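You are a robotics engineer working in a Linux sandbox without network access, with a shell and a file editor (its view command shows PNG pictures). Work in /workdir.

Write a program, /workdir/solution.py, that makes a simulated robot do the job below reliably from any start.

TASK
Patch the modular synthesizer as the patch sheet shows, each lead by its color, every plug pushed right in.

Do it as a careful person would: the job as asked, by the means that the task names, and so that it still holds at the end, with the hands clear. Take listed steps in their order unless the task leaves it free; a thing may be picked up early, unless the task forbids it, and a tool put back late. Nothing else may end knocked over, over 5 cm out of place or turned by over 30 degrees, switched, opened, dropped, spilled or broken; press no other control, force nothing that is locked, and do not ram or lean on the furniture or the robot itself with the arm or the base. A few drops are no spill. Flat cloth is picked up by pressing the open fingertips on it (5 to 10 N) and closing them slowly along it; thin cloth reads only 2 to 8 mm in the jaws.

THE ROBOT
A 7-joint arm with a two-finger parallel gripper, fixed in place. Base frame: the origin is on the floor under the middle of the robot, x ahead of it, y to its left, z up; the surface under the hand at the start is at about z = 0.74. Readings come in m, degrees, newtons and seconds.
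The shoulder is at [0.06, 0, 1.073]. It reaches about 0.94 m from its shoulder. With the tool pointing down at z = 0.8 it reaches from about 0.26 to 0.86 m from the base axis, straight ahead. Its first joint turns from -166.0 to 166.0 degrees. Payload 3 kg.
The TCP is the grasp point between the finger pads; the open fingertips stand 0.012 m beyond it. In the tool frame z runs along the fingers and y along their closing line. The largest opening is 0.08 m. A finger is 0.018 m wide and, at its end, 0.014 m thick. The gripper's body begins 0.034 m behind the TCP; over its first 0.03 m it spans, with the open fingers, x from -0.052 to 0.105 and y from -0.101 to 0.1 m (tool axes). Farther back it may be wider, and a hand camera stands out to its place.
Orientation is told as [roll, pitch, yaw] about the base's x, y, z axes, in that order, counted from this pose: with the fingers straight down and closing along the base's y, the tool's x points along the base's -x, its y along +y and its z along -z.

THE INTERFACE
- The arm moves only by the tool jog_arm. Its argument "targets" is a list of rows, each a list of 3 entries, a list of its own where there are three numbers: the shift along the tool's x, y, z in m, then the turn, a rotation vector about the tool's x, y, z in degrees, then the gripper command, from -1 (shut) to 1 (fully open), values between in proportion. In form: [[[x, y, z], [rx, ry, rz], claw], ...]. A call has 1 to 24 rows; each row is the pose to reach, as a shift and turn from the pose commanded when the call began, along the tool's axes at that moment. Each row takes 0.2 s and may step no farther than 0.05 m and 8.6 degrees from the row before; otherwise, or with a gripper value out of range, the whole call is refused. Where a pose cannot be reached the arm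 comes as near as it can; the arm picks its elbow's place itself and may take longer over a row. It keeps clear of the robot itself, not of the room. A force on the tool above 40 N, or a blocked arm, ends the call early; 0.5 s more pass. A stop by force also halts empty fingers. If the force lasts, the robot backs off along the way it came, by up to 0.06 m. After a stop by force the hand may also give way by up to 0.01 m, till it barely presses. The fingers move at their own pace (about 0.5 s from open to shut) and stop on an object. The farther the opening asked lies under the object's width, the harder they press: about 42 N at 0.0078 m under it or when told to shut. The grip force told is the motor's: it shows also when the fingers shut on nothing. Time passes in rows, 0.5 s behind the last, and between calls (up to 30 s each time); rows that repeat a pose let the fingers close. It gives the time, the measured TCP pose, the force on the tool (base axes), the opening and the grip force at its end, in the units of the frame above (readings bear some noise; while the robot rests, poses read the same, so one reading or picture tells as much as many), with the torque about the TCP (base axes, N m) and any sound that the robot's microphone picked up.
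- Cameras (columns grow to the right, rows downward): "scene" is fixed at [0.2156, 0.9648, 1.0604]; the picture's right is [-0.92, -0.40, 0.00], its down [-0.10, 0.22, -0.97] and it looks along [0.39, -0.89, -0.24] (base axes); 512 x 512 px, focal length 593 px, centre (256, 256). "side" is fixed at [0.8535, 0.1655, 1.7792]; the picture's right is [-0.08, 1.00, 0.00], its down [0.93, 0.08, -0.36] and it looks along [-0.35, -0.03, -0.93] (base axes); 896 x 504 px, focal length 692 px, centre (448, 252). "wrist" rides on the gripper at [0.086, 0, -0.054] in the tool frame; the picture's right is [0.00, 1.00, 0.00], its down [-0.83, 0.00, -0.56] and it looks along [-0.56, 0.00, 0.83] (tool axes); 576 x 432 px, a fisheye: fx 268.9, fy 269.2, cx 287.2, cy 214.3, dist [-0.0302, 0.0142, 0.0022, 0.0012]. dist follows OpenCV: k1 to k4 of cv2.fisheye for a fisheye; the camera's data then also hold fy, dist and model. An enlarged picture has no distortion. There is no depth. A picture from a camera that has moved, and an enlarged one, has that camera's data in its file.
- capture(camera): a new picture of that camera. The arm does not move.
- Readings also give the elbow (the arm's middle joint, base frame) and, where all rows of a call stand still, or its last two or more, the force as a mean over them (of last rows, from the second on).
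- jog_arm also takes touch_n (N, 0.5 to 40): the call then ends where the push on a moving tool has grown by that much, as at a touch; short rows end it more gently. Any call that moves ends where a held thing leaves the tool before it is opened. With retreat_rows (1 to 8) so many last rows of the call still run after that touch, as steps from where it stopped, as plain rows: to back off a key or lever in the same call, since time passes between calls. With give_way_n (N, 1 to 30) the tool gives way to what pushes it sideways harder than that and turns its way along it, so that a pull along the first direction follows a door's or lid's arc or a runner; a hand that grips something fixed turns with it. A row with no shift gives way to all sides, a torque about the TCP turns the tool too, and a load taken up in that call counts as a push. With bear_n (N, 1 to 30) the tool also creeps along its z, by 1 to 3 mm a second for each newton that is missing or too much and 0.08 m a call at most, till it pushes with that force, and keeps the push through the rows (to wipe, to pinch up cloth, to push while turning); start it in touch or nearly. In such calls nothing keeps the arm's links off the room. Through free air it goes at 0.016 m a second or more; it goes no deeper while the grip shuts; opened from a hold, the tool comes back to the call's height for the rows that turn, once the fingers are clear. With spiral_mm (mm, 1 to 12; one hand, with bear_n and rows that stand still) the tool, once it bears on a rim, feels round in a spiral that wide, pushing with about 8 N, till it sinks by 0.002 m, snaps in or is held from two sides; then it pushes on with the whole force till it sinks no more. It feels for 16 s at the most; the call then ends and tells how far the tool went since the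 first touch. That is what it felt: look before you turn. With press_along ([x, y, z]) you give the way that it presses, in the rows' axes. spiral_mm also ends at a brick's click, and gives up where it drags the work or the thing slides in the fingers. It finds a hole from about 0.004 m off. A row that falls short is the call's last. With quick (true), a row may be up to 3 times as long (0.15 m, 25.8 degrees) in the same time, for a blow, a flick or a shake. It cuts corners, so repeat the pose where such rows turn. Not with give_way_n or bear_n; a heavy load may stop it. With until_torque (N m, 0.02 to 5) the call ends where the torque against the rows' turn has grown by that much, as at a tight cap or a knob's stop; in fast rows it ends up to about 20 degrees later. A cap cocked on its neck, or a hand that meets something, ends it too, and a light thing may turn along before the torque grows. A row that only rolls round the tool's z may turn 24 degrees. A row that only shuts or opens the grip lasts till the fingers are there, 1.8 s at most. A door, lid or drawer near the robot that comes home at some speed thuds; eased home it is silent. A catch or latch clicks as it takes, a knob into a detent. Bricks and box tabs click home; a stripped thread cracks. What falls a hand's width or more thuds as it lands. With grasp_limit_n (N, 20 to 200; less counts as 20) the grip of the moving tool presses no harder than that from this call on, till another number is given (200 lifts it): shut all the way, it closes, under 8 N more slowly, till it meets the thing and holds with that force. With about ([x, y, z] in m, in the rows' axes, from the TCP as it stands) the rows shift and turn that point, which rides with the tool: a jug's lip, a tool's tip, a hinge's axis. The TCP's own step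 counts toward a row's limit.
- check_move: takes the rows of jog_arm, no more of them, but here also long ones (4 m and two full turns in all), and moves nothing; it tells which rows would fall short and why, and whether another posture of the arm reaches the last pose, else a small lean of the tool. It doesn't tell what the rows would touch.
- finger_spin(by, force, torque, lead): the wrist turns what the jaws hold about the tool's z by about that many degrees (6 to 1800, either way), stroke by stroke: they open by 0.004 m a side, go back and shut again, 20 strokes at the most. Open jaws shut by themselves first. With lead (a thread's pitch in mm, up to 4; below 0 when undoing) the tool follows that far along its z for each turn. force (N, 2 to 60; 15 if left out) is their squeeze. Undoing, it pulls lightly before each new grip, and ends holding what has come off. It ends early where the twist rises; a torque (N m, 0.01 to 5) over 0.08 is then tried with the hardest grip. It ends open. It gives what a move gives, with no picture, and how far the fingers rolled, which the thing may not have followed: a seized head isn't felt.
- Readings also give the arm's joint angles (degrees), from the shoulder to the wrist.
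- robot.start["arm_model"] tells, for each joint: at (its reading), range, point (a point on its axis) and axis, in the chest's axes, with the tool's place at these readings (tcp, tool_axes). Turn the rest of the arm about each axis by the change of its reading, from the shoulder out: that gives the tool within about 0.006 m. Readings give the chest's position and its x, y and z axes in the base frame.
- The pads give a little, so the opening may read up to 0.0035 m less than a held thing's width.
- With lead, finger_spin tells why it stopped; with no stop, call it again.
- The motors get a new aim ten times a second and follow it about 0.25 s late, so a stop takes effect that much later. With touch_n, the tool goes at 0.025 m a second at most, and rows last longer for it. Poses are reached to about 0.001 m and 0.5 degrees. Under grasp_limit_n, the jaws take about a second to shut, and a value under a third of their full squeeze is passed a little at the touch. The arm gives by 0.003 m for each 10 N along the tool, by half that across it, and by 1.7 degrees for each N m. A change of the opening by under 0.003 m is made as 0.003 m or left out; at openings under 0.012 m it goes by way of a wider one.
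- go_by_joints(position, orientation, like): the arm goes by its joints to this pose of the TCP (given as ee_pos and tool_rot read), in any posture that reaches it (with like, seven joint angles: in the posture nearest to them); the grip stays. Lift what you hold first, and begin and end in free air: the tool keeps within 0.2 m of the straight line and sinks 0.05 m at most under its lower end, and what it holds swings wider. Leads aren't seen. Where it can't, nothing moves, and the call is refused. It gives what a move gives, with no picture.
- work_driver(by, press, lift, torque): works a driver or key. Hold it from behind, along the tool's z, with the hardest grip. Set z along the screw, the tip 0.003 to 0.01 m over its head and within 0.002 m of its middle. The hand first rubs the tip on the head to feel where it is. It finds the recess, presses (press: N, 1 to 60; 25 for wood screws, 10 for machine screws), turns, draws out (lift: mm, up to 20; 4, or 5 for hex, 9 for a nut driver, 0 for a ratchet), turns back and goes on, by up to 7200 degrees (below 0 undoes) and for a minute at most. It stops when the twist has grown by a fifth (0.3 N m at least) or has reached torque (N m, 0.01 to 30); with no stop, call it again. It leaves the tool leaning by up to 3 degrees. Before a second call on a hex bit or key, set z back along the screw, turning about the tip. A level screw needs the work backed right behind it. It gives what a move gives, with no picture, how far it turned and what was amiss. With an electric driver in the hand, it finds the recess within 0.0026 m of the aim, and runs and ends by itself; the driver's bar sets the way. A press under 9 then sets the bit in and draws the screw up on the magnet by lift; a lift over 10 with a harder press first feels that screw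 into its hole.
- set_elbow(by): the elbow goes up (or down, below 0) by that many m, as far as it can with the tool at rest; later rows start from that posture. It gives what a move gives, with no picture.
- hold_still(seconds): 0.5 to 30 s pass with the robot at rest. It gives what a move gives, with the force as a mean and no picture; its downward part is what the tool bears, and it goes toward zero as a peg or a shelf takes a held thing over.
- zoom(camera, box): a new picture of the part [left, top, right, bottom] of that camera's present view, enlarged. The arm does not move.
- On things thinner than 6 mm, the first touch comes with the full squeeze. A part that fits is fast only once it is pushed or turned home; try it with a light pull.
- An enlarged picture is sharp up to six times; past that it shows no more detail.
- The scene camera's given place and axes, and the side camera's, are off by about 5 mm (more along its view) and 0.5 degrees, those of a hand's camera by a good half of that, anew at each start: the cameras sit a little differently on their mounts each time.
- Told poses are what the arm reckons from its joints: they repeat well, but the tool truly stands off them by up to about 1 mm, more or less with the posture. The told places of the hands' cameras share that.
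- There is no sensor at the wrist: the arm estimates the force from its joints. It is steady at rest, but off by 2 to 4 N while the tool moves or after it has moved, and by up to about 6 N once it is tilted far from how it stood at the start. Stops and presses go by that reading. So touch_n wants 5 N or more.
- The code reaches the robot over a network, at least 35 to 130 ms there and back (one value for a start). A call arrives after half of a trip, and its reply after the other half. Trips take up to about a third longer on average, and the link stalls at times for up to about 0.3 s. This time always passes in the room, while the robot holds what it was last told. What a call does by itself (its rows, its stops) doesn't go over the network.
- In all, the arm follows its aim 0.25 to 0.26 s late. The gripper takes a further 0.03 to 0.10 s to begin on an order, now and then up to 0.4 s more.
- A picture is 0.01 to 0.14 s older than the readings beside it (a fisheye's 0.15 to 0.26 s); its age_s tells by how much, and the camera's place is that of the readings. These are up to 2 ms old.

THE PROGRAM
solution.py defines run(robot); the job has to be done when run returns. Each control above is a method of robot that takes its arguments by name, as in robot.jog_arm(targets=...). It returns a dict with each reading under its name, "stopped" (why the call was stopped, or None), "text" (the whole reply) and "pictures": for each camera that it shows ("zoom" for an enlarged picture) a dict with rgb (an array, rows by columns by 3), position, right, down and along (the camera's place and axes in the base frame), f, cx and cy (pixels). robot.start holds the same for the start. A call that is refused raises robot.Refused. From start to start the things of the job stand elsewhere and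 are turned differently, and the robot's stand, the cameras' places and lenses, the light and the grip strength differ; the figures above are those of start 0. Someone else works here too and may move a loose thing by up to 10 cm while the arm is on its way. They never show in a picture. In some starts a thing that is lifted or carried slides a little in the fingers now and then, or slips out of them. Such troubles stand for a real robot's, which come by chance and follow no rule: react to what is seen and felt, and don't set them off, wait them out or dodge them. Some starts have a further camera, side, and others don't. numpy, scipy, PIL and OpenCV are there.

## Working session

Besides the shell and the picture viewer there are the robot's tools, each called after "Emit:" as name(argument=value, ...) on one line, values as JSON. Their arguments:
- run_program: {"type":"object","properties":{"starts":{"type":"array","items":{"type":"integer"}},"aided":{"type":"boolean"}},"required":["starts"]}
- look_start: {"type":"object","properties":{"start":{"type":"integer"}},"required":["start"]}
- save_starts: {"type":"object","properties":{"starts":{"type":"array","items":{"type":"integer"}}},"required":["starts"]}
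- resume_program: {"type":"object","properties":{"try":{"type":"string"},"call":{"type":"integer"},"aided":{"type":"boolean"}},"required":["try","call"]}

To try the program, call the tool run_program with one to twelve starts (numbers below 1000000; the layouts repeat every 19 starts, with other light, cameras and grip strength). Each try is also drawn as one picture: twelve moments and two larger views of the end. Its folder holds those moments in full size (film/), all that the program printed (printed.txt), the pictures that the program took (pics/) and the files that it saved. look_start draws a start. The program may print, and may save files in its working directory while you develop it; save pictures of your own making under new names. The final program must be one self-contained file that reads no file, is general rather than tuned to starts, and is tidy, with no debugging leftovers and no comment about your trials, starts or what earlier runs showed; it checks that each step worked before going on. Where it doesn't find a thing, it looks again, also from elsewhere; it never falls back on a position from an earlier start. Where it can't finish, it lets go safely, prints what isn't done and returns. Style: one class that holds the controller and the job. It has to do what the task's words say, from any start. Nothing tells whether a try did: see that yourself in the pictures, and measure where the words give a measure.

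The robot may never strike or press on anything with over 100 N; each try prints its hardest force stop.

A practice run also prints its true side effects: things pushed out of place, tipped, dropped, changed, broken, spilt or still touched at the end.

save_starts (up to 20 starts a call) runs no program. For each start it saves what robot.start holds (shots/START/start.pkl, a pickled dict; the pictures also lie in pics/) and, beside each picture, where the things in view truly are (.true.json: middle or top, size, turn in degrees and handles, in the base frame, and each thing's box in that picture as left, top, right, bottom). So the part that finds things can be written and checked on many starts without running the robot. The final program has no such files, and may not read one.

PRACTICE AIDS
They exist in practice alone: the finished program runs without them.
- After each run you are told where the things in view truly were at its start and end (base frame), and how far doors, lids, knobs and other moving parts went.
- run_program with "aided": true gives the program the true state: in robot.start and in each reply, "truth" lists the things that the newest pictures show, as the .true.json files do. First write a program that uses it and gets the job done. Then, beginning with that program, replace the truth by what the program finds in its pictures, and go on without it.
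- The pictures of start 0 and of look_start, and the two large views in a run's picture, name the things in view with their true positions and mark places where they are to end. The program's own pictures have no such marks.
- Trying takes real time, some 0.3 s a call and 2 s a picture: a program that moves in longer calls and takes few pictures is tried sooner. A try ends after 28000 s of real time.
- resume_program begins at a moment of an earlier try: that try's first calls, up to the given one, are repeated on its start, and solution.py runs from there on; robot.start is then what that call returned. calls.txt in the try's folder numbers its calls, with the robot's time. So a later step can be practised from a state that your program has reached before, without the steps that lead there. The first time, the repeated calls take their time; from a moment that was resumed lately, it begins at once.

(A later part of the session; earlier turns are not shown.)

View /workdir/view/side_0.png

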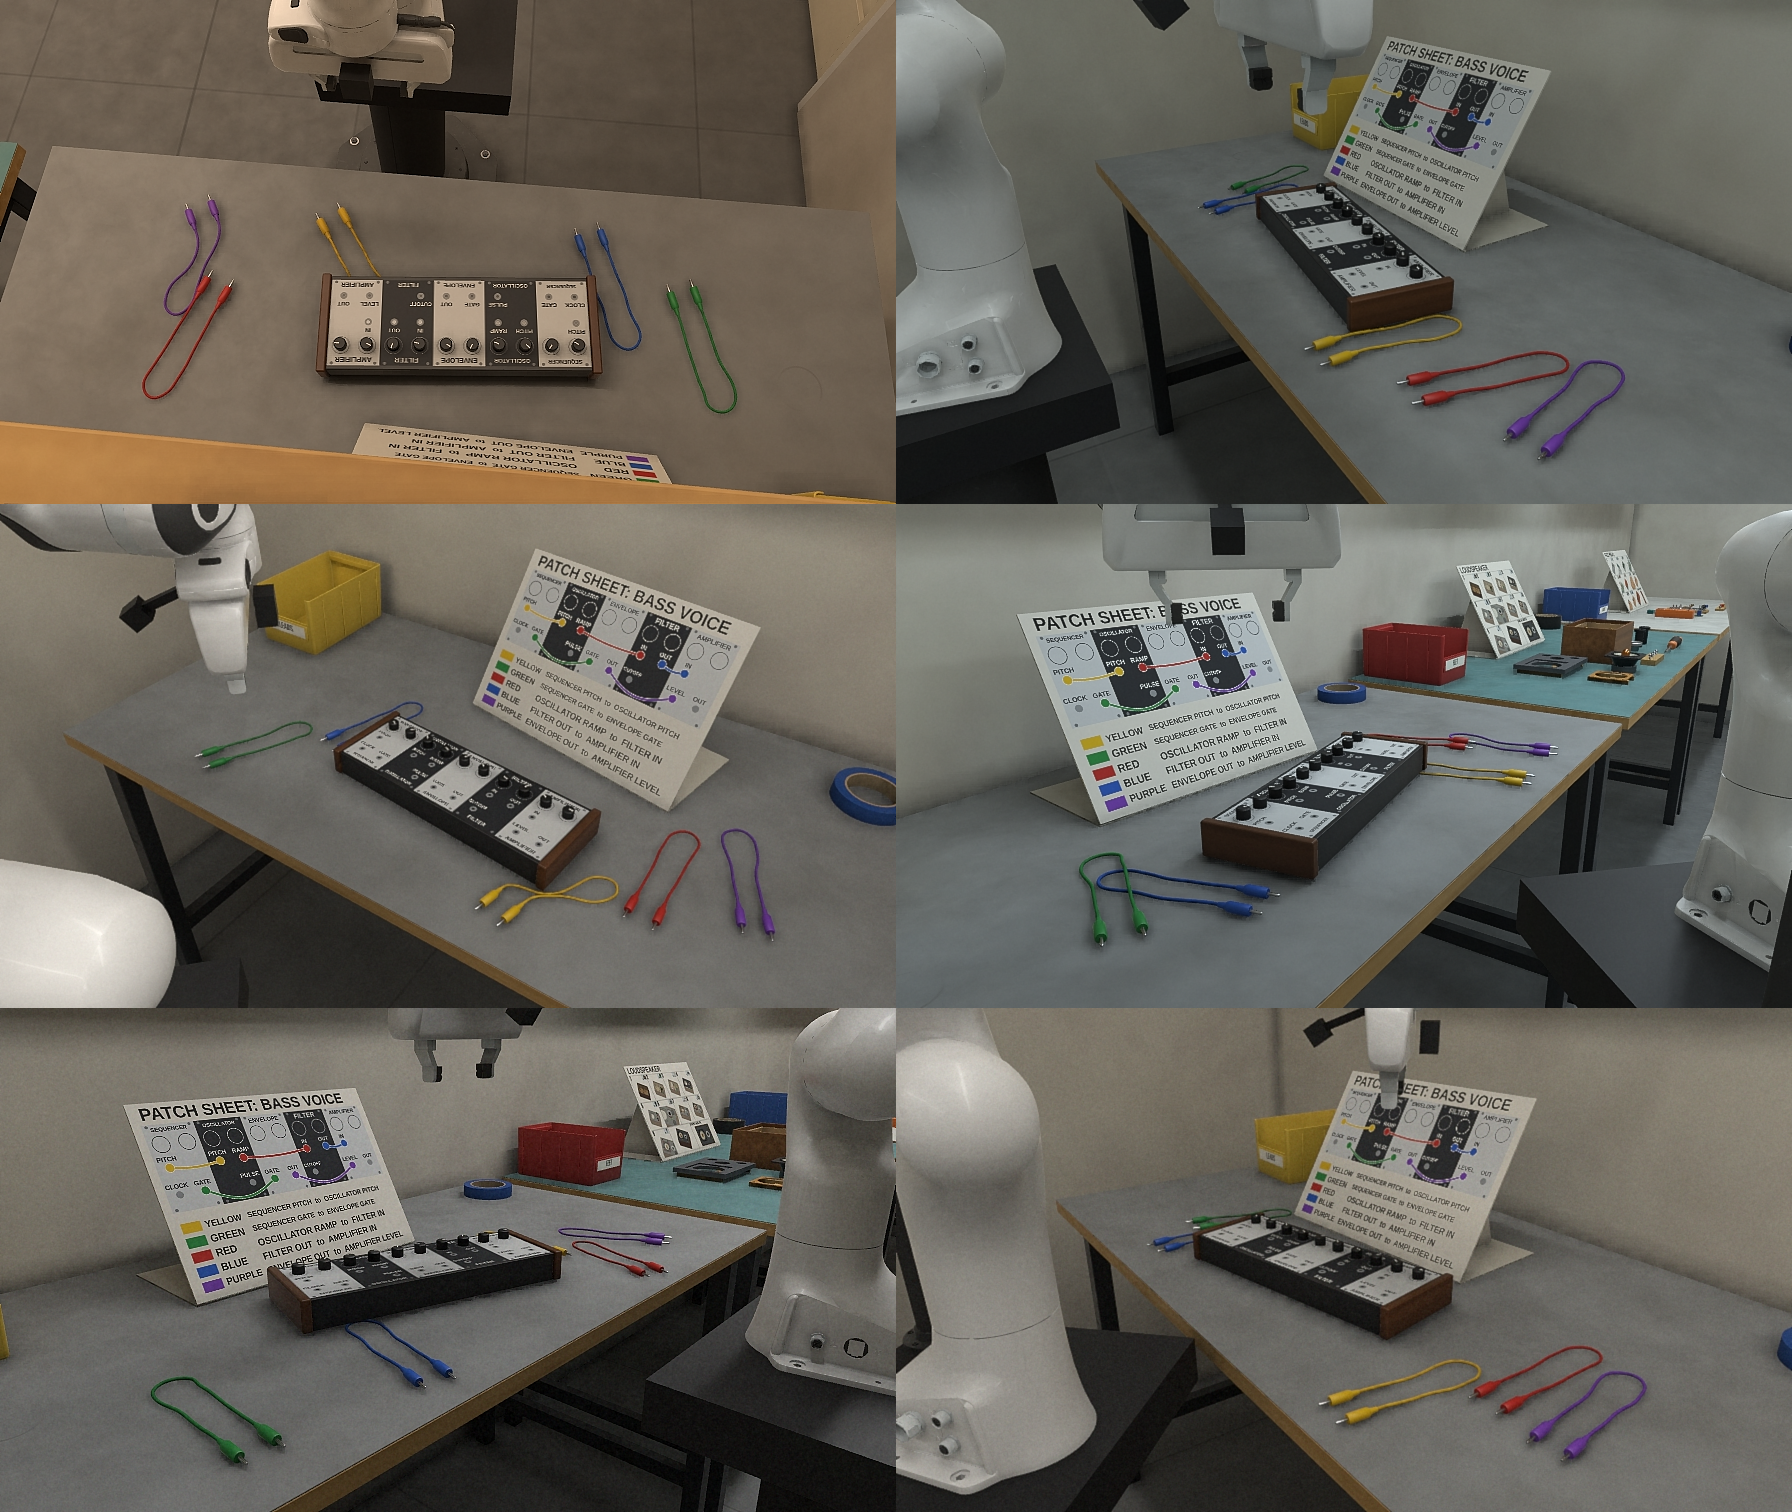

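View /workdir/view/scene_0.png

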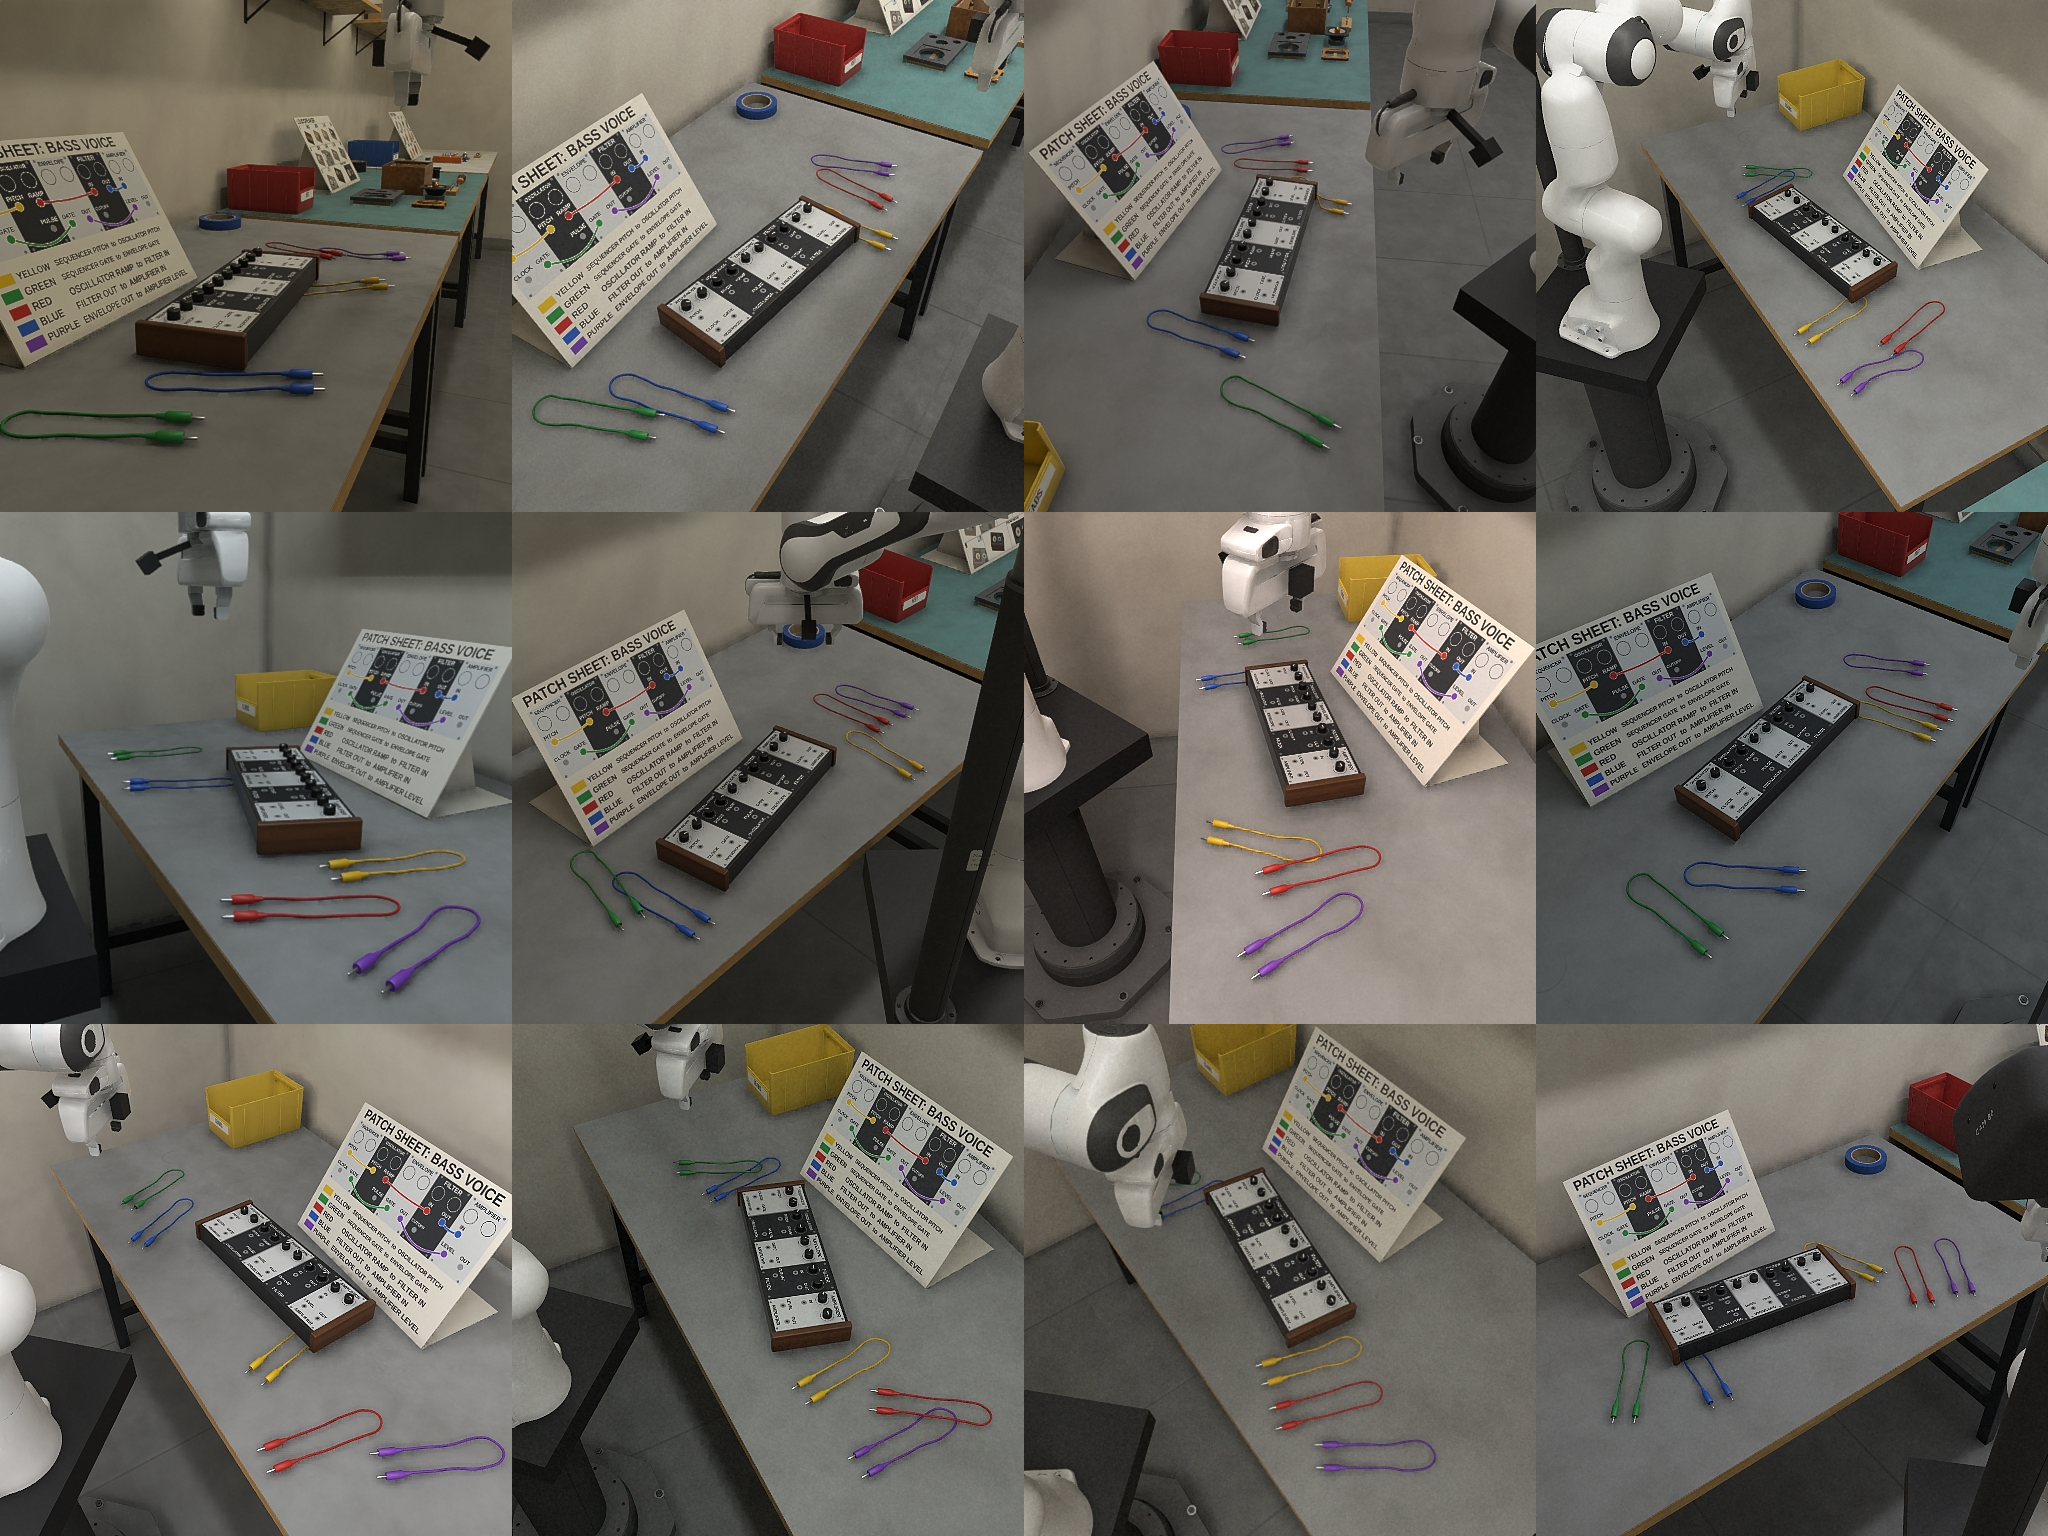

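View /workdir/view/wrist_0.png

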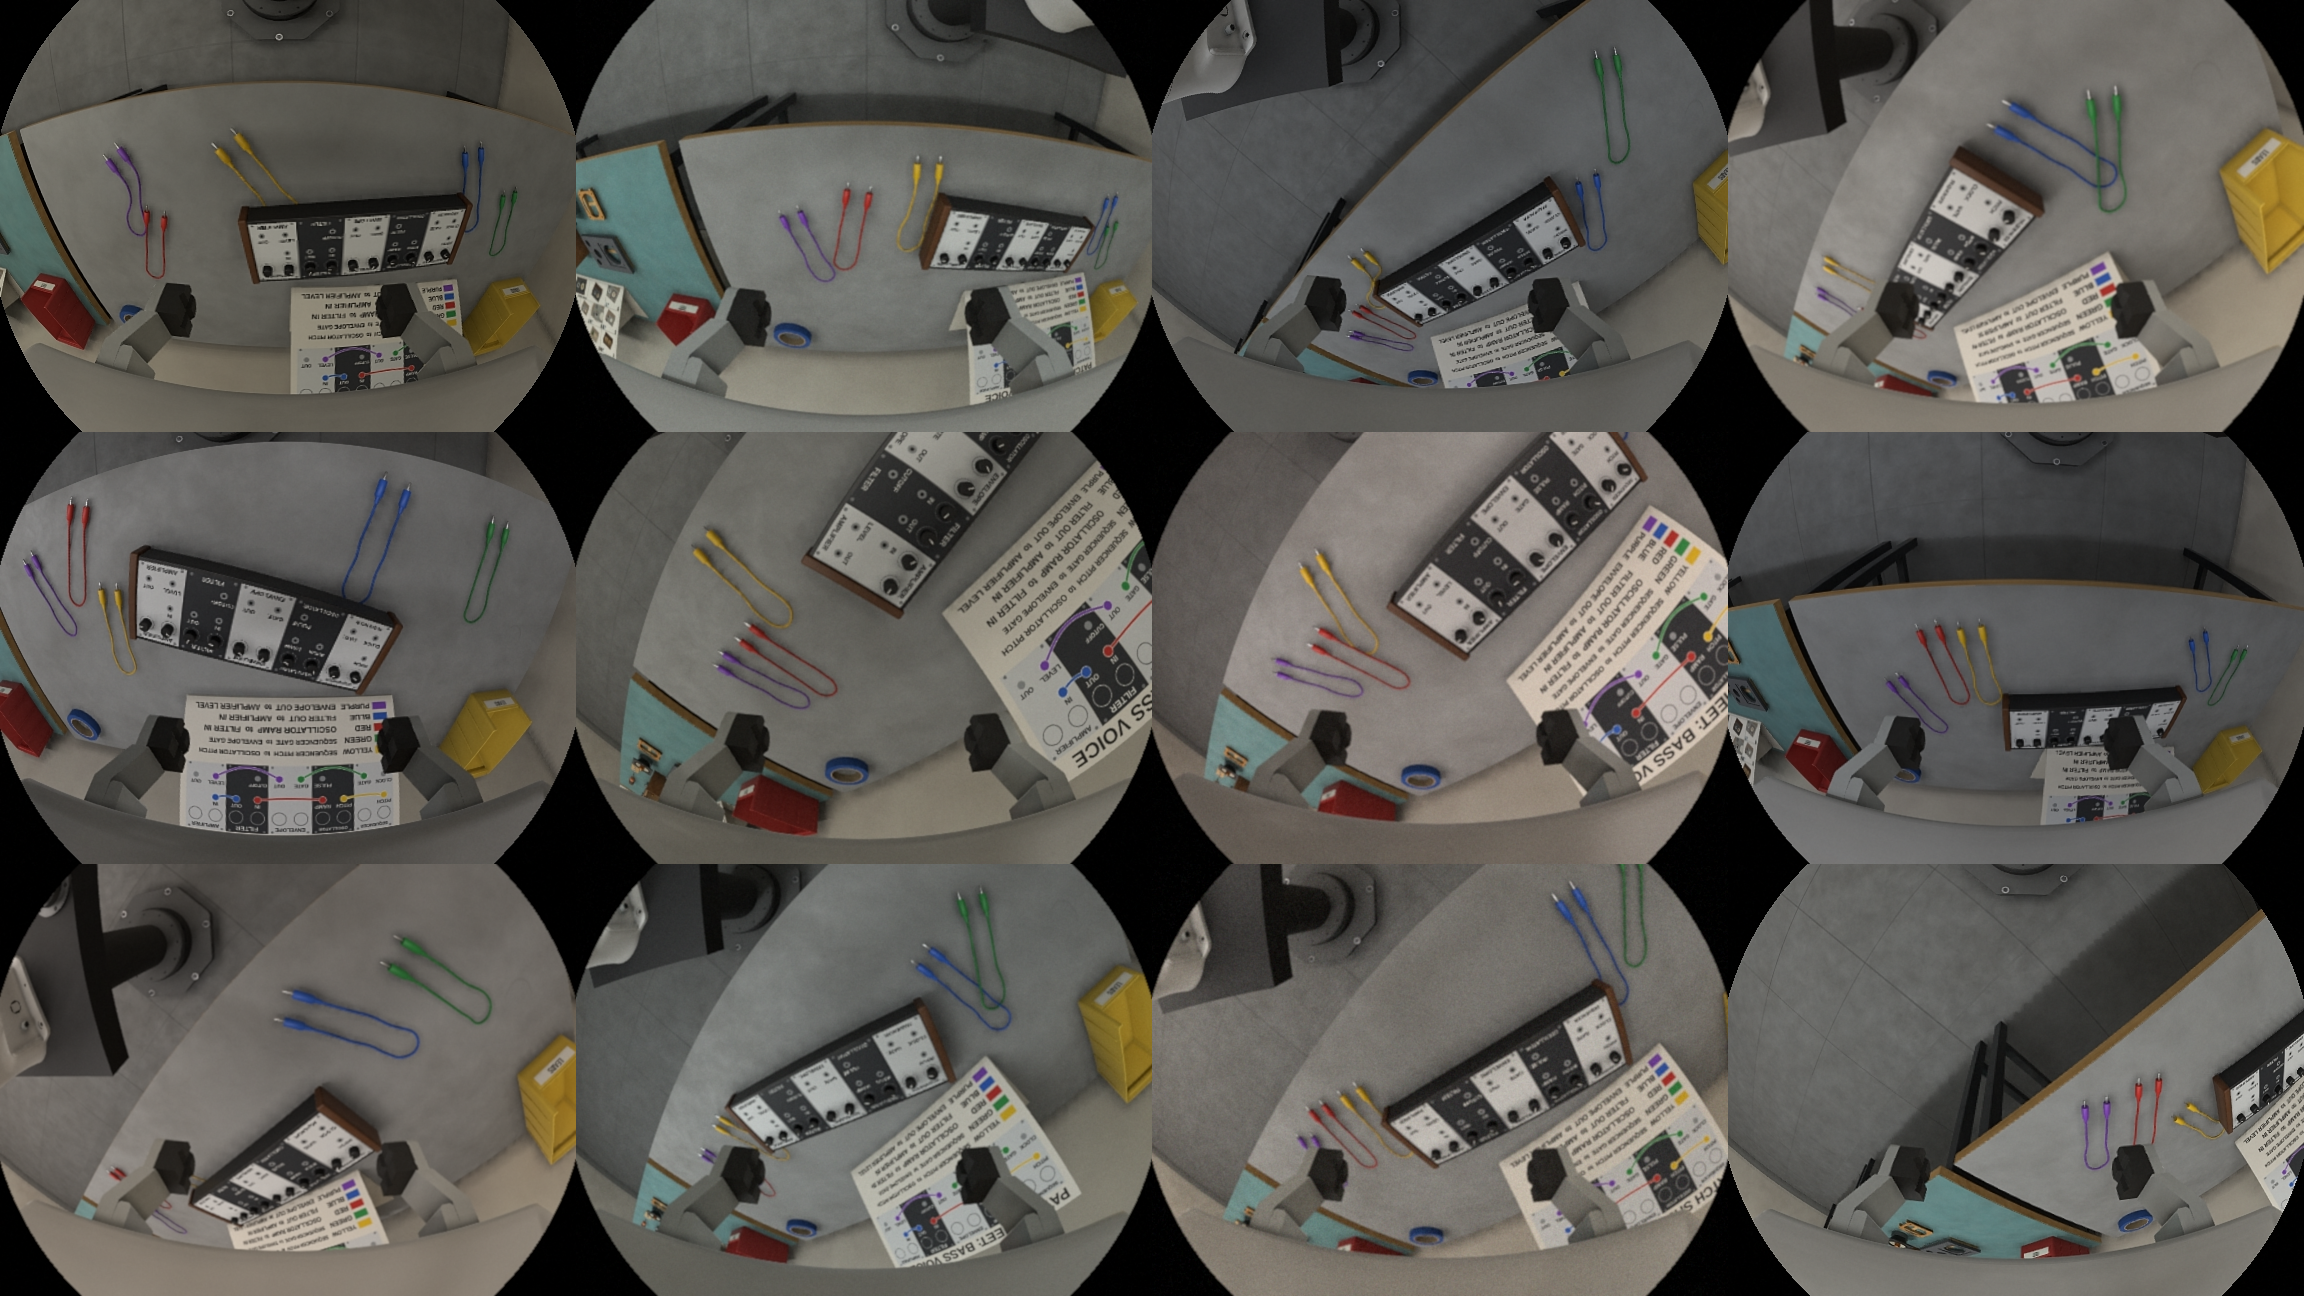

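View /workdir/view/side_12.png

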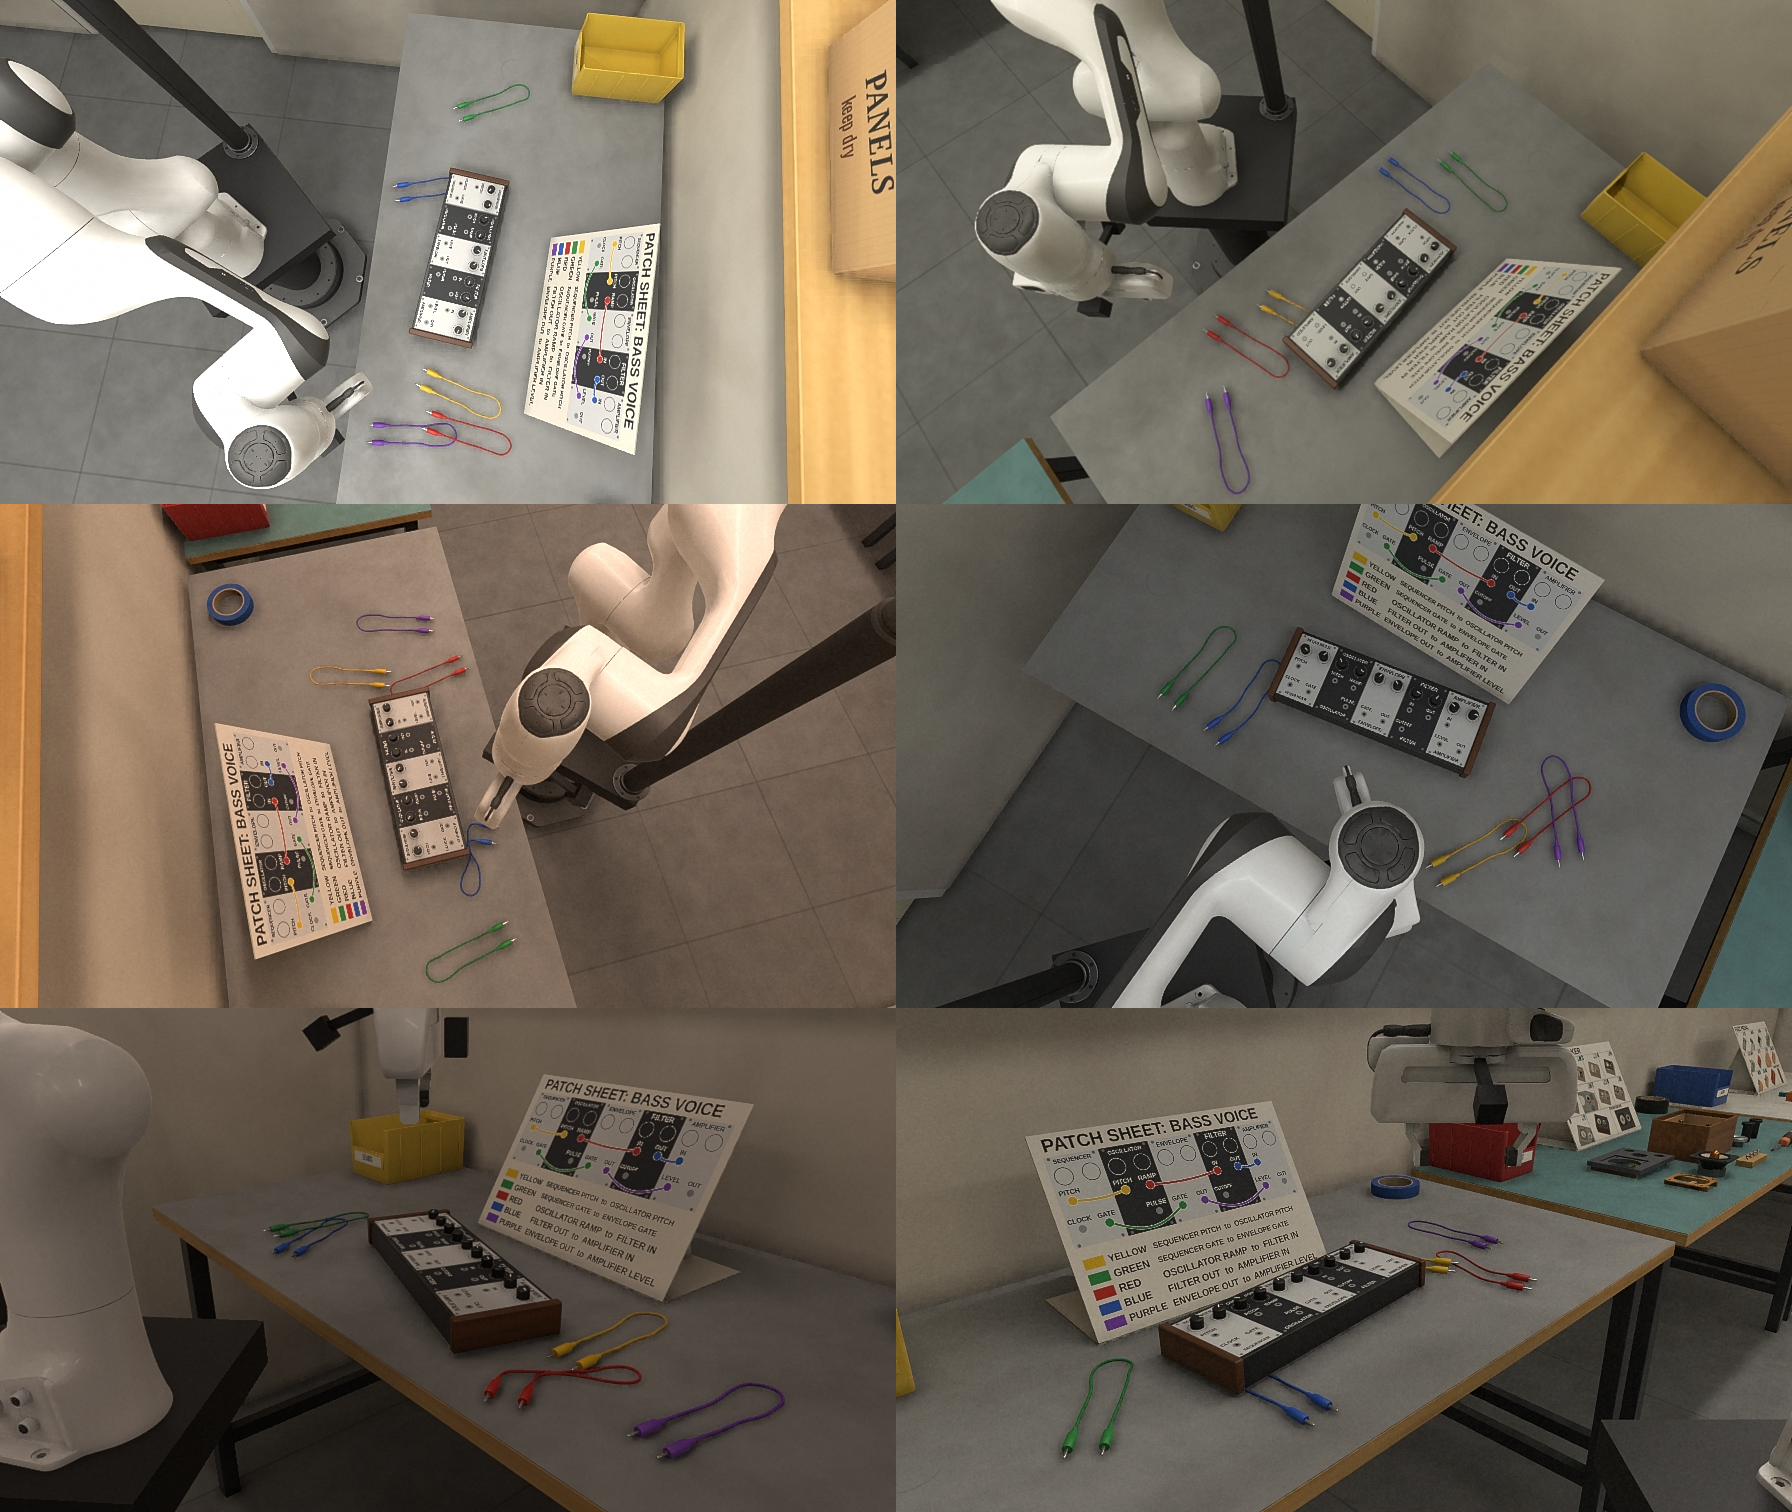

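```bash
cd /workdir; python3 -c "
import json,pickle
import numpy as np
for i in range(19):
    d=pickle.load(open(f'shots/{i}/start.pkl','rb'))
    T={}
    for c in ('side','scene','wrist'):
        for t in json.load(open(f'shots/{i}/pics/000_{c}.true.json'))['things']:
            T[(t['name'],tuple(t['centre']))]=t
    print(i,d['ee_pos'],d['tool_rot'],d['chest position'], d['joint angles'])
    s=''
    for (n,c),t in T.items():
        if 'lead' in n: continue
        s+=f\" {n[:3]}({c[0]:.2f},{c[1]:.2f},{c[2]:.3f};{t.get('yaw'):.0f})\"
    print(s)
"
```

```text
0 [0.378, 0.0272, 1.0662] [0.0, -0.1, 0.0] [-0.0, 0.0001, 1.0729] [15.5, -42.9, -9.8, 157.4, -7.4, 65.1, 11.4]
 yel(0.41,-0.04,0.746;-56) yel(0.44,-0.07,0.746;-56) gre(0.50,0.52,0.746;-72) gre(0.51,0.48,0.746;-72) red(0.56,-0.20,0.746;-109) red(0.55,-0.24,0.746;-109) blu(0.41,0.38,0.746;-70) blu(0.43,0.34,0.746;-70) pur(0.42,-0.25,0.746;-60) pur(0.44,-0.29,0.746;-60) mod(0.59,0.16,0.770;-85)
1 [0.303, -0.3085, 1.0907] [0.1, -0.1, -0.2] [0.0, -0.0001, 1.0731] [-21.0, -32.1, -27.6, 143.6, -15.5, 66.2, -38.4]
 yel(0.40,-0.18,0.746;-89) yel(0.40,-0.22,0.746;-89) gre(0.53,0.39,0.746;-68) gre(0.54,0.35,0.746;-68) red(0.46,-0.30,0.746;-100) red(0.45,-0.34,0.746;-100) blu(0.45,0.32,0.746;-79) blu(0.46,0.28,0.746;-79) pur(0.49,-0.42,0.746;-74) pur(0.51,-0.46,0.746;-74)
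2 [0.2127, 0.3774, 1.0646] [0.1, -0.1, 0.1] [0.0, 0.0001, 1.0732] [66.8, -24.2, 1.1, 144.7, 0.5, 59.3, 67.5]
 yel(0.48,0.24,0.746;-57) yel(0.51,0.21,0.746;-57) gre(0.10,0.65,0.746;-68) gre(0.11,0.61,0.746;-68) red(0.67,0.19,0.746;-45) red(0.70,0.17,0.746;-43) blu(0.31,0.66,0.746;-61) blu(0.33,0.62,0.746;-61) pur(0.80,0.14,0.746;-24) pur(0.83,0.12,0.746;-20) mod(0.49,0.45,0.770;-51)
3 [0.1601, 0.5202, 1.0446] [0.0, 0.0, 0.0] [0.0001, -0.0002, 1.0728] [78.0, -1.4, 1.1, 124.3, 0.0, 57.1, 79.1]
 yel(0.44,0.10,0.746;-34) yel(0.48,0.07,0.746;-34) gre(0.14,0.66,0.746;-78) gre(0.14,0.62,0.746;-75) red(0.63,0.12,0.746;-29) red(0.66,0.10,0.746;-29) blu(0.15,0.53,0.746;-32) blu(0.18,0.50,0.746;-31) pur(0.57,-0.01,0.746;-30) pur(0.60,-0.03,0.746;-30) mod(0.41,0.39,0.770;-35)
4 [0.4297, 0.2244, 1.0603] [0.0, 0.0, -0.1] [-0.0, 0.0001, 1.073] [29.5, -19.1, 1.7, 140.7, 0.7, 58.4, 30.8]
 yel(0.49,-0.06,0.746;-98) yel(0.49,-0.10,0.746;-98) gre(0.37,0.60,0.746;-92) gre(0.36,0.56,0.746;-92) red(0.34,-0.10,0.746;-110) red(0.33,-0.13,0.746;-110) blu(0.35,0.39,0.746;-105) blu(0.34,0.35,0.746;-105) pur(0.39,-0.26,0.746;-71) pur(0.41,-0.30,0.746;-71) mod(0.54,0.18,0.770;-107)
5 [0.4015, 0.3244, 1.0469] [0.0, 0.0, 0.0] [0.0001, 0.0001, 1.0731] [42.8, -11.5, 0.7, 135.3, 0.2, 56.2, 43.4]
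 yel(0.37,0.11,0.746;-51) yel(0.40,0.08,0.746;-51) gre(0.01,0.65,0.746;-54) gre(0.04,0.61,0.746;-56) red(0.53,0.15,0.746;-43) red(0.56,0.12,0.746;-43) blu(-0.02,0.53,0.746;-37) blu(0.01,0.50,0.746;-37) pur(0.58,0.08,0.746;-36) pur(0.61,0.06,0.746;-36) mod(0.28,0.42,0.770;-33)
6 [0.4423, 0.3016, 1.0628] [0.0, 0.0, 0.1] [0.0, -0.0001, 1.073] [38.2, -9.7, 0.0, 131.0, 0.0, 58.8, 38.2]
 yel(0.46,0.12,0.746;-67) yel(0.47,0.09,0.746;-66) gre(0.05,0.65,0.746;-32) gre(0.08,0.63,0.746;-32) red(0.58,0.10,0.746;-33) red(0.62,0.08,0.746;-33) blu(0.12,0.44,0.746;-33) blu(0.15,0.42,0.746;-33) pur(0.65,-0.02,0.746;-19) pur(0.69,-0.03,0.746;-19) mod(0.41,0.41,0.770;-39)
7 [0.4163, -0.1645, 1.0794] [0.0, 0.0, 0.0] [0.0001, 0.0001, 1.0731] [-23.4, -27.8, -1.2, 145.4, -0.7, 62.4, -24.2]
 yel(0.56,-0.22,0.746;-82) yel(0.57,-0.26,0.746;-82) gre(0.62,0.40,0.746;-90) gre(0.62,0.36,0.746;-90) red(0.56,-0.30,0.746;-78) red(0.57,-0.33,0.746;-78) blu(0.57,0.23,0.746;-57) blu(0.59,0.20,0.746;-57) pur(0.68,-0.40,0.746;-66) pur(0.70,-0.43,0.746;-66)
8 [0.0331, 0.5107, 1.0028] [0.1, 0.1, 0.1] [-0.0001, -0.0001, 1.073] [90.6, -1.4, 2.4, 131.0, 0.2, 50.3, 92.8]
 yel(0.39,0.24,0.746;-30) yel(0.42,0.22,0.746;-30) gre(-0.03,0.66,0.746;-21) gre(0.00,0.65,0.746;-21) red(0.45,0.10,0.746;-54) red(0.47,0.06,0.746;-54) blu(0.04,0.53,0.746;-17) blu(0.08,0.52,0.746;-17) pur(0.62,0.12,0.746;-69) pur(0.63,0.09,0.746;-69) mod(0.38,0.48,0.770;-42)
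9 [0.2146, 0.4686, 1.0902] [0.0, 0.0, 0.0] [0.0001, 0.0, 1.0729] [71.0, -10.1, 0.7, 127.1, 0.1, 62.9, 71.6]
 yel(0.52,0.15,0.746;-37) yel(0.55,0.13,0.746;-37) gre(0.09,0.65,0.746;-71) gre(0.10,0.61,0.746;-69) red(0.66,0.18,0.746;-80) red(0.66,0.14,0.746;-77) blu(0.18,0.58,0.746;-32) blu(0.21,0.56,0.746;-33) pur(0.64,0.05,0.746;-43) pur(0.67,0.03,0.746;-43) mod(0.41,0.41,0.770;-62)
10 [0.1786, 0.4683, 1.0408] [0.1, 0.0, 0.0] [-0.0, 0.0002, 1.0729] [75.7, -9.0, 0.1, 133.7, 0.0, 55.3, 75.8]
 yel(0.36,0.34,0.746;-63) yel(0.38,0.30,0.746;-63) gre(-0.06,0.76,0.746;-80) gre(-0.05,0.72,0.746;-77) red(0.40,0.26,0.746;-65) red(0.41,0.23,0.746;-65) blu(0.04,0.66,0.746;-51) blu(0.06,0.63,0.746;-47) pur(0.49,0.20,0.746;-80) pur(0.49,0.17,0.746;-80) mod(0.33,0.58,0.770;-54)
11 [0.4031, -0.0219, 1.0175] [0.0, 0.1, 0.1] [-0.0001, 0.0, 1.0731] [-2.8, -33.1, -0.9, 159.0, -0.6, 54.2, -3.3]
 yel(0.61,0.31,0.746;-27) yel(0.64,0.30,0.746;-27) gre(0.17,0.74,0.746;-80) gre(0.18,0.70,0.746;-80) red(0.56,0.21,0.746;-75) red(0.57,0.18,0.746;-75) blu(0.23,0.58,0.746;-52) blu(0.25,0.55,0.746;-52) pur(0.60,0.13,0.746;-77) pur(0.61,0.09,0.746;-77)
12 [0.5204, 0.0342, 1.024] [0.0, 0.0, 0.1] [0.0001, 0.0001, 1.0729] [4.0, -11.3, 0.2, 138.8, 0.0, 52.6, 4.1]
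 yel(0.59,0.20,0.746;-62) yel(0.61,0.17,0.746;-62) gre(0.11,0.68,0.746;-18) gre(0.14,0.67,0.746;-18) red(0.67,0.15,0.746;-55) red(0.69,0.12,0.746;-56) blu(0.18,0.42,0.746;-29) blu(0.22,0.41,0.746;-29) pur(0.60,0.03,0.746;-40) pur(0.63,0.01,0.746;-40)
13 [0.4298, 0.0043, 1.0277] [0.0, 0.0, -0.1] [-0.0003, -0.0001, 1.0731] [0.3, -28.6, 0.3, 154.0, 0.2, 54.6, 0.6]
 yel(0.34,0.21,0.746;-24) yel(0.38,0.20,0.746;-24) gre(-0.03,0.63,0.746;-45) gre(-0.01,0.60,0.746;-45) red(0.41,0.10,0.746;-29) red(0.44,0.09,0.746;-29) blu(-0.01,0.48,0.746;-38) blu(0.02,0.45,0.746;-38) pur(0.57,0.13,0.746;-69) pur(0.58,0.10,0.746;-69)
14 [0.0832, 0.4022, 1.1034] [0.0, 0.0, 0.0] [-0.0, -0.0, 1.0731] [71.3, -27.7, 13.8, 140.9, 6.9, 66.3, 80.8]
 yel(0.48,0.27,0.746;-63) yel(0.50,0.24,0.746;-63) gre(-0.08,0.63,0.746;-33) gre(-0.05,0.61,0.746;-33) red(0.33,0.13,0.746;-34) red(0.36,0.11,0.746;-34) blu(0.06,0.47,0.746;-68) blu(0.07,0.43,0.746;-68) pur(0.47,0.08,0.746;-62) pur(0.49,0.05,0.746;-62) mod(0.27,0.42,0.770;-45)
15 [0.3872, 0.2318, 1.0648] [0.0, 0.0, 0.1] [-0.0, -0.0, 1.0732] [35.1, -25.2, 0.2, 145.5, 0.1, 59.7, 35.2]
 yel(0.53,0.19,0.746;-78) yel(0.53,0.15,0.746;-78) gre(0.11,0.65,0.746;-54) gre(0.13,0.62,0.746;-54) red(0.67,0.21,0.746;-66) red(0.69,0.17,0.746;-65) blu(0.18,0.56,0.746;-68) blu(0.20,0.52,0.746;-68) pur(0.75,0.14,0.746;-12) pur(0.79,0.14,0.746;-10) mod(0.51,0.51,0.770;-38)
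16 [0.385, 0.1213, 1.0477] [0.0, 0.0, 0.1] [-0.0001, 0.0001, 1.0731] [62.2, -44.5, -39.0, 154.1, -28.8, 66.3, 44.6]
 yel(0.55,0.16,0.746;-46) yel(0.58,0.13,0.746;-46) gre(0.07,0.57,0.746;-47) gre(0.10,0.54,0.746;-49) red(0.47,0.07,0.746;-17) red(0.51,0.06,0.746;-17) blu(0.11,0.47,0.746;-16) blu(0.14,0.46,0.746;-15) pur(0.62,0.01,0.746;-55) pur(0.65,-0.02,0.746;-55) mod(0.40,0.36,0.770;-65)
17 [0.2051, 0.3802, 1.0396] [0.0, 0.0, 0.0] [-0.0, 0.0001, 1.0732] [67.7, -22.4, 1.4, 147.0, 0.6, 55.4, 68.6]
 yel(0.58,0.34,0.746;-16) yel(0.62,0.33,0.746;-16) gre(0.12,0.80,0.746;-83) gre(0.12,0.76,0.746;-83) red(0.52,0.23,0.746;-28) red(0.55,0.21,0.746;-28) blu(0.17,0.56,0.746;-43) blu(0.19,0.53,0.746;-43) pur(0.70,0.26,0.746;-44) pur(0.73,0.23,0.746;-44) mod(0.41,0.56,0.770;-39)
18 [0.375, 0.4158, 1.0257] [0.0, -0.1, 0.0] [0.0001, 0.0001, 1.073] [52.3, -1.5, 0.6, 127.4, 0.0, 54.1, 52.9]
 yel(0.51,0.24,0.746;-41) yel(0.54,0.21,0.746;-41) gre(0.02,0.69,0.746;-33) gre(0.05,0.67,0.746;-33) red(0.48,0.15,0.746;-47) red(0.50,0.12,0.746;-47) blu(-0.00,0.54,0.746;-54) blu(0.02,0.51,0.746;-54) pur(0.58,0.16,0.746;-44) pur(0.61,0.13,0.746;-44) mod(0.35,0.45,0.770;-32)
```

```bash
cd /workdir; cat > base.py <<'EOF'
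import numpy as np, cv2, time, pickle
from scipy.spatial.transform import Rotation as Rot
R0 = np.diag([-1.0, 1.0, -1.0])
def rpy_to_R(rpy):
    return Rot.from_euler('xyz', rpy, degrees=True).as_matrix() @ R0
def R_to_rpy(R):
    return Rot.from_matrix(R @ R0.T).as_euler('xyz', degrees=True)
def tool_R(yaw=0, pitch=0, roll=0):
    return Rot.from_euler('xyz', [roll, pitch, yaw], degrees=True).as_matrix() @ R0
class Dev:
    def __init__(s, robot):
        s.r = robot; s.last = robot.start
        s.p = np.array(robot.start['ee_pos'], float); s.R = rpy_to_R(robot.start['tool_rot'])
        s.g = 1.0 if robot.start['opening'] > 0.07 else -1.0
        s.n = 0
    def note(s, o, tag=''):
        s.last = o
        print(tag, 't', o['t'], 'p', o['ee_pos'], 'r', o['tool_rot'], 'F', o['wrist_force'], 'T', o['torque'], 'op', o['opening'], o['grip_force'], 'stop', o['stopped'], list(o.get('pictures', {})))
        return o
    def move(s, p=None, R=None, g=None, step=0.04, dstep=8.0, tag='', hold=0, **kw):
        p = s.p if p is None else np.array(p, float); R = s.R if R is None else R
        if g is not None: s.g = g
        while True:
            d = s.R.T @ (p - s.p); rv = Rot.from_matrix(s.R.T @ R).as_rotvec(degrees=True)
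            n = max(1, int(np.ceil(np.linalg.norm(d) / step)), int(np.ceil(np.linalg.norm(rv) / dstep)))
            m = min(n, 24 - hold)
            rows = [[(d * k / n).tolist(), (rv * k / n).tolist(), s.g] for k in range(1, m + 1)]
            rows += [rows[-1]] * hold
            o = s.note(s.r.jog_arm(targets=rows, **kw), tag)
            if o['stopped']:
                print(o['text'])
                s.p = np.array(o['ee_pos']); s.R = rpy_to_R(o['tool_rot']); return o
            s.p = s.p + s.R @ (d * m / n); s.R = s.R @ Rot.from_rotvec(rv * m / n, degrees=True).as_matrix()
            if m == n: return o
    def save(s, name, pic):
        pickle.dump(dict(pic=pic, ee=s.last['ee_pos'], rot=s.last['tool_rot'], op=s.last['opening']), open(name + '.pkl', 'wb'))
    def cap(s, cam, name=None):
        o = s.r.capture(camera=cam); pic = o['pictures'][cam]
        if name: s.save(name, pic)
        return pic
    def zoom(s, cam, box, name=None):
        o = s.r.zoom(camera=cam, box=[int(b) for b in box]); pic = o['pictures']['zoom']
        if name: s.save(name, pic)
        return pic
def project(pic, P):
    P = np.asarray(P, float) - pic['position']
    x = P @ pic['right']; y = P @ pic['down']; z = P @ pic['along']
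    if pic.get('model') == 'fisheye':
        r = np.hypot(x, y); th = np.arctan2(r, z); k = pic['dist']
        d = th * (1 + k[0]*th**2 + k[1]*th**4 + k[2]*th**6 + k[3]*th**8) / np.maximum(r, 1e-9)
        return np.stack([pic['cx'] + pic['f']*x*d, pic['cy'] + pic['fy']*y*d], -1)
    return np.stack([pic['cx'] + pic['f']*x/z, pic['cy'] + pic.get('fy', pic['f'])*y/z], -1)
EOF
cat > mk.sh <<'EOF'
#!/bin/bash
cat /workdir/base.py "$@" > /workdir/solution.py
EOF
chmod +x mk.sh
cat > e1.py <<'EOF'
def run(robot):
    d = Dev(robot)
    print(robot.start.get('truth'))
    print([m for m in dir(robot) if not m.startswith('_')])
    t=time.time()
    o = d.move([0.55, 0.16, 0.95], tool_R(5, 25))
    print(o['text'], time.time()-t); print(list(o.keys()))
    t=time.time()
    pic = d.cap('wrist', 'w1'); print({k: v for k, v in pic.items() if k != 'rgb'}, time.time()-t)
    c = project(pic, [0.587, 0.159, 0.79]); print(c)
    t=time.time()
    z = d.zoom('wrist', [c[0]-240, c[1]-100, c[0]+240, c[1]+100], 'z1'); print({k: v for k, v in z.items() if k != 'rgb'}, z['rgb'].shape, time.time()-t)
    z = d.zoom('wrist', [c[0]-50, c[1]-50, c[0]+50, c[1]+50], 'z2'); print({k: v for k, v in z.items() if k != 'rgb'}, z['rgb'].shape)
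    o = d.move([0.43, -0.055, 0.84], tool_R(34, 25))
    pic = d.cap('wrist', 'w2')
    c = project(pic, [0.425, -0.055, 0.746])
    z = d.zoom('wrist', [c[0]-80, c[1]-80, c[0]+80, c[1]+80], 'z3')
    o = d.move([0.43, -0.055, 0.95], tool_R(23, 0))
    o = d.move([0.40, 0.5, 0.95], tool_R(23, 0))
    pic = d.cap('scene', 's1')
    c = project(pic, [0.40, 0.5, 1.0])
    z = d.zoom('scene', [c[0]-160, c[1]-160, c[0]+160, c[1]+160], 'z4')
    o = d.move([0.40, 0.5, 0.95], tool_R(113, 0))
    z = d.zoom('scene', [c[0]-160, c[1]-160, c[0]+160, c[1]+160], 'z5')
EOF
./mk.sh e1.py
```

```text
(no output)
```

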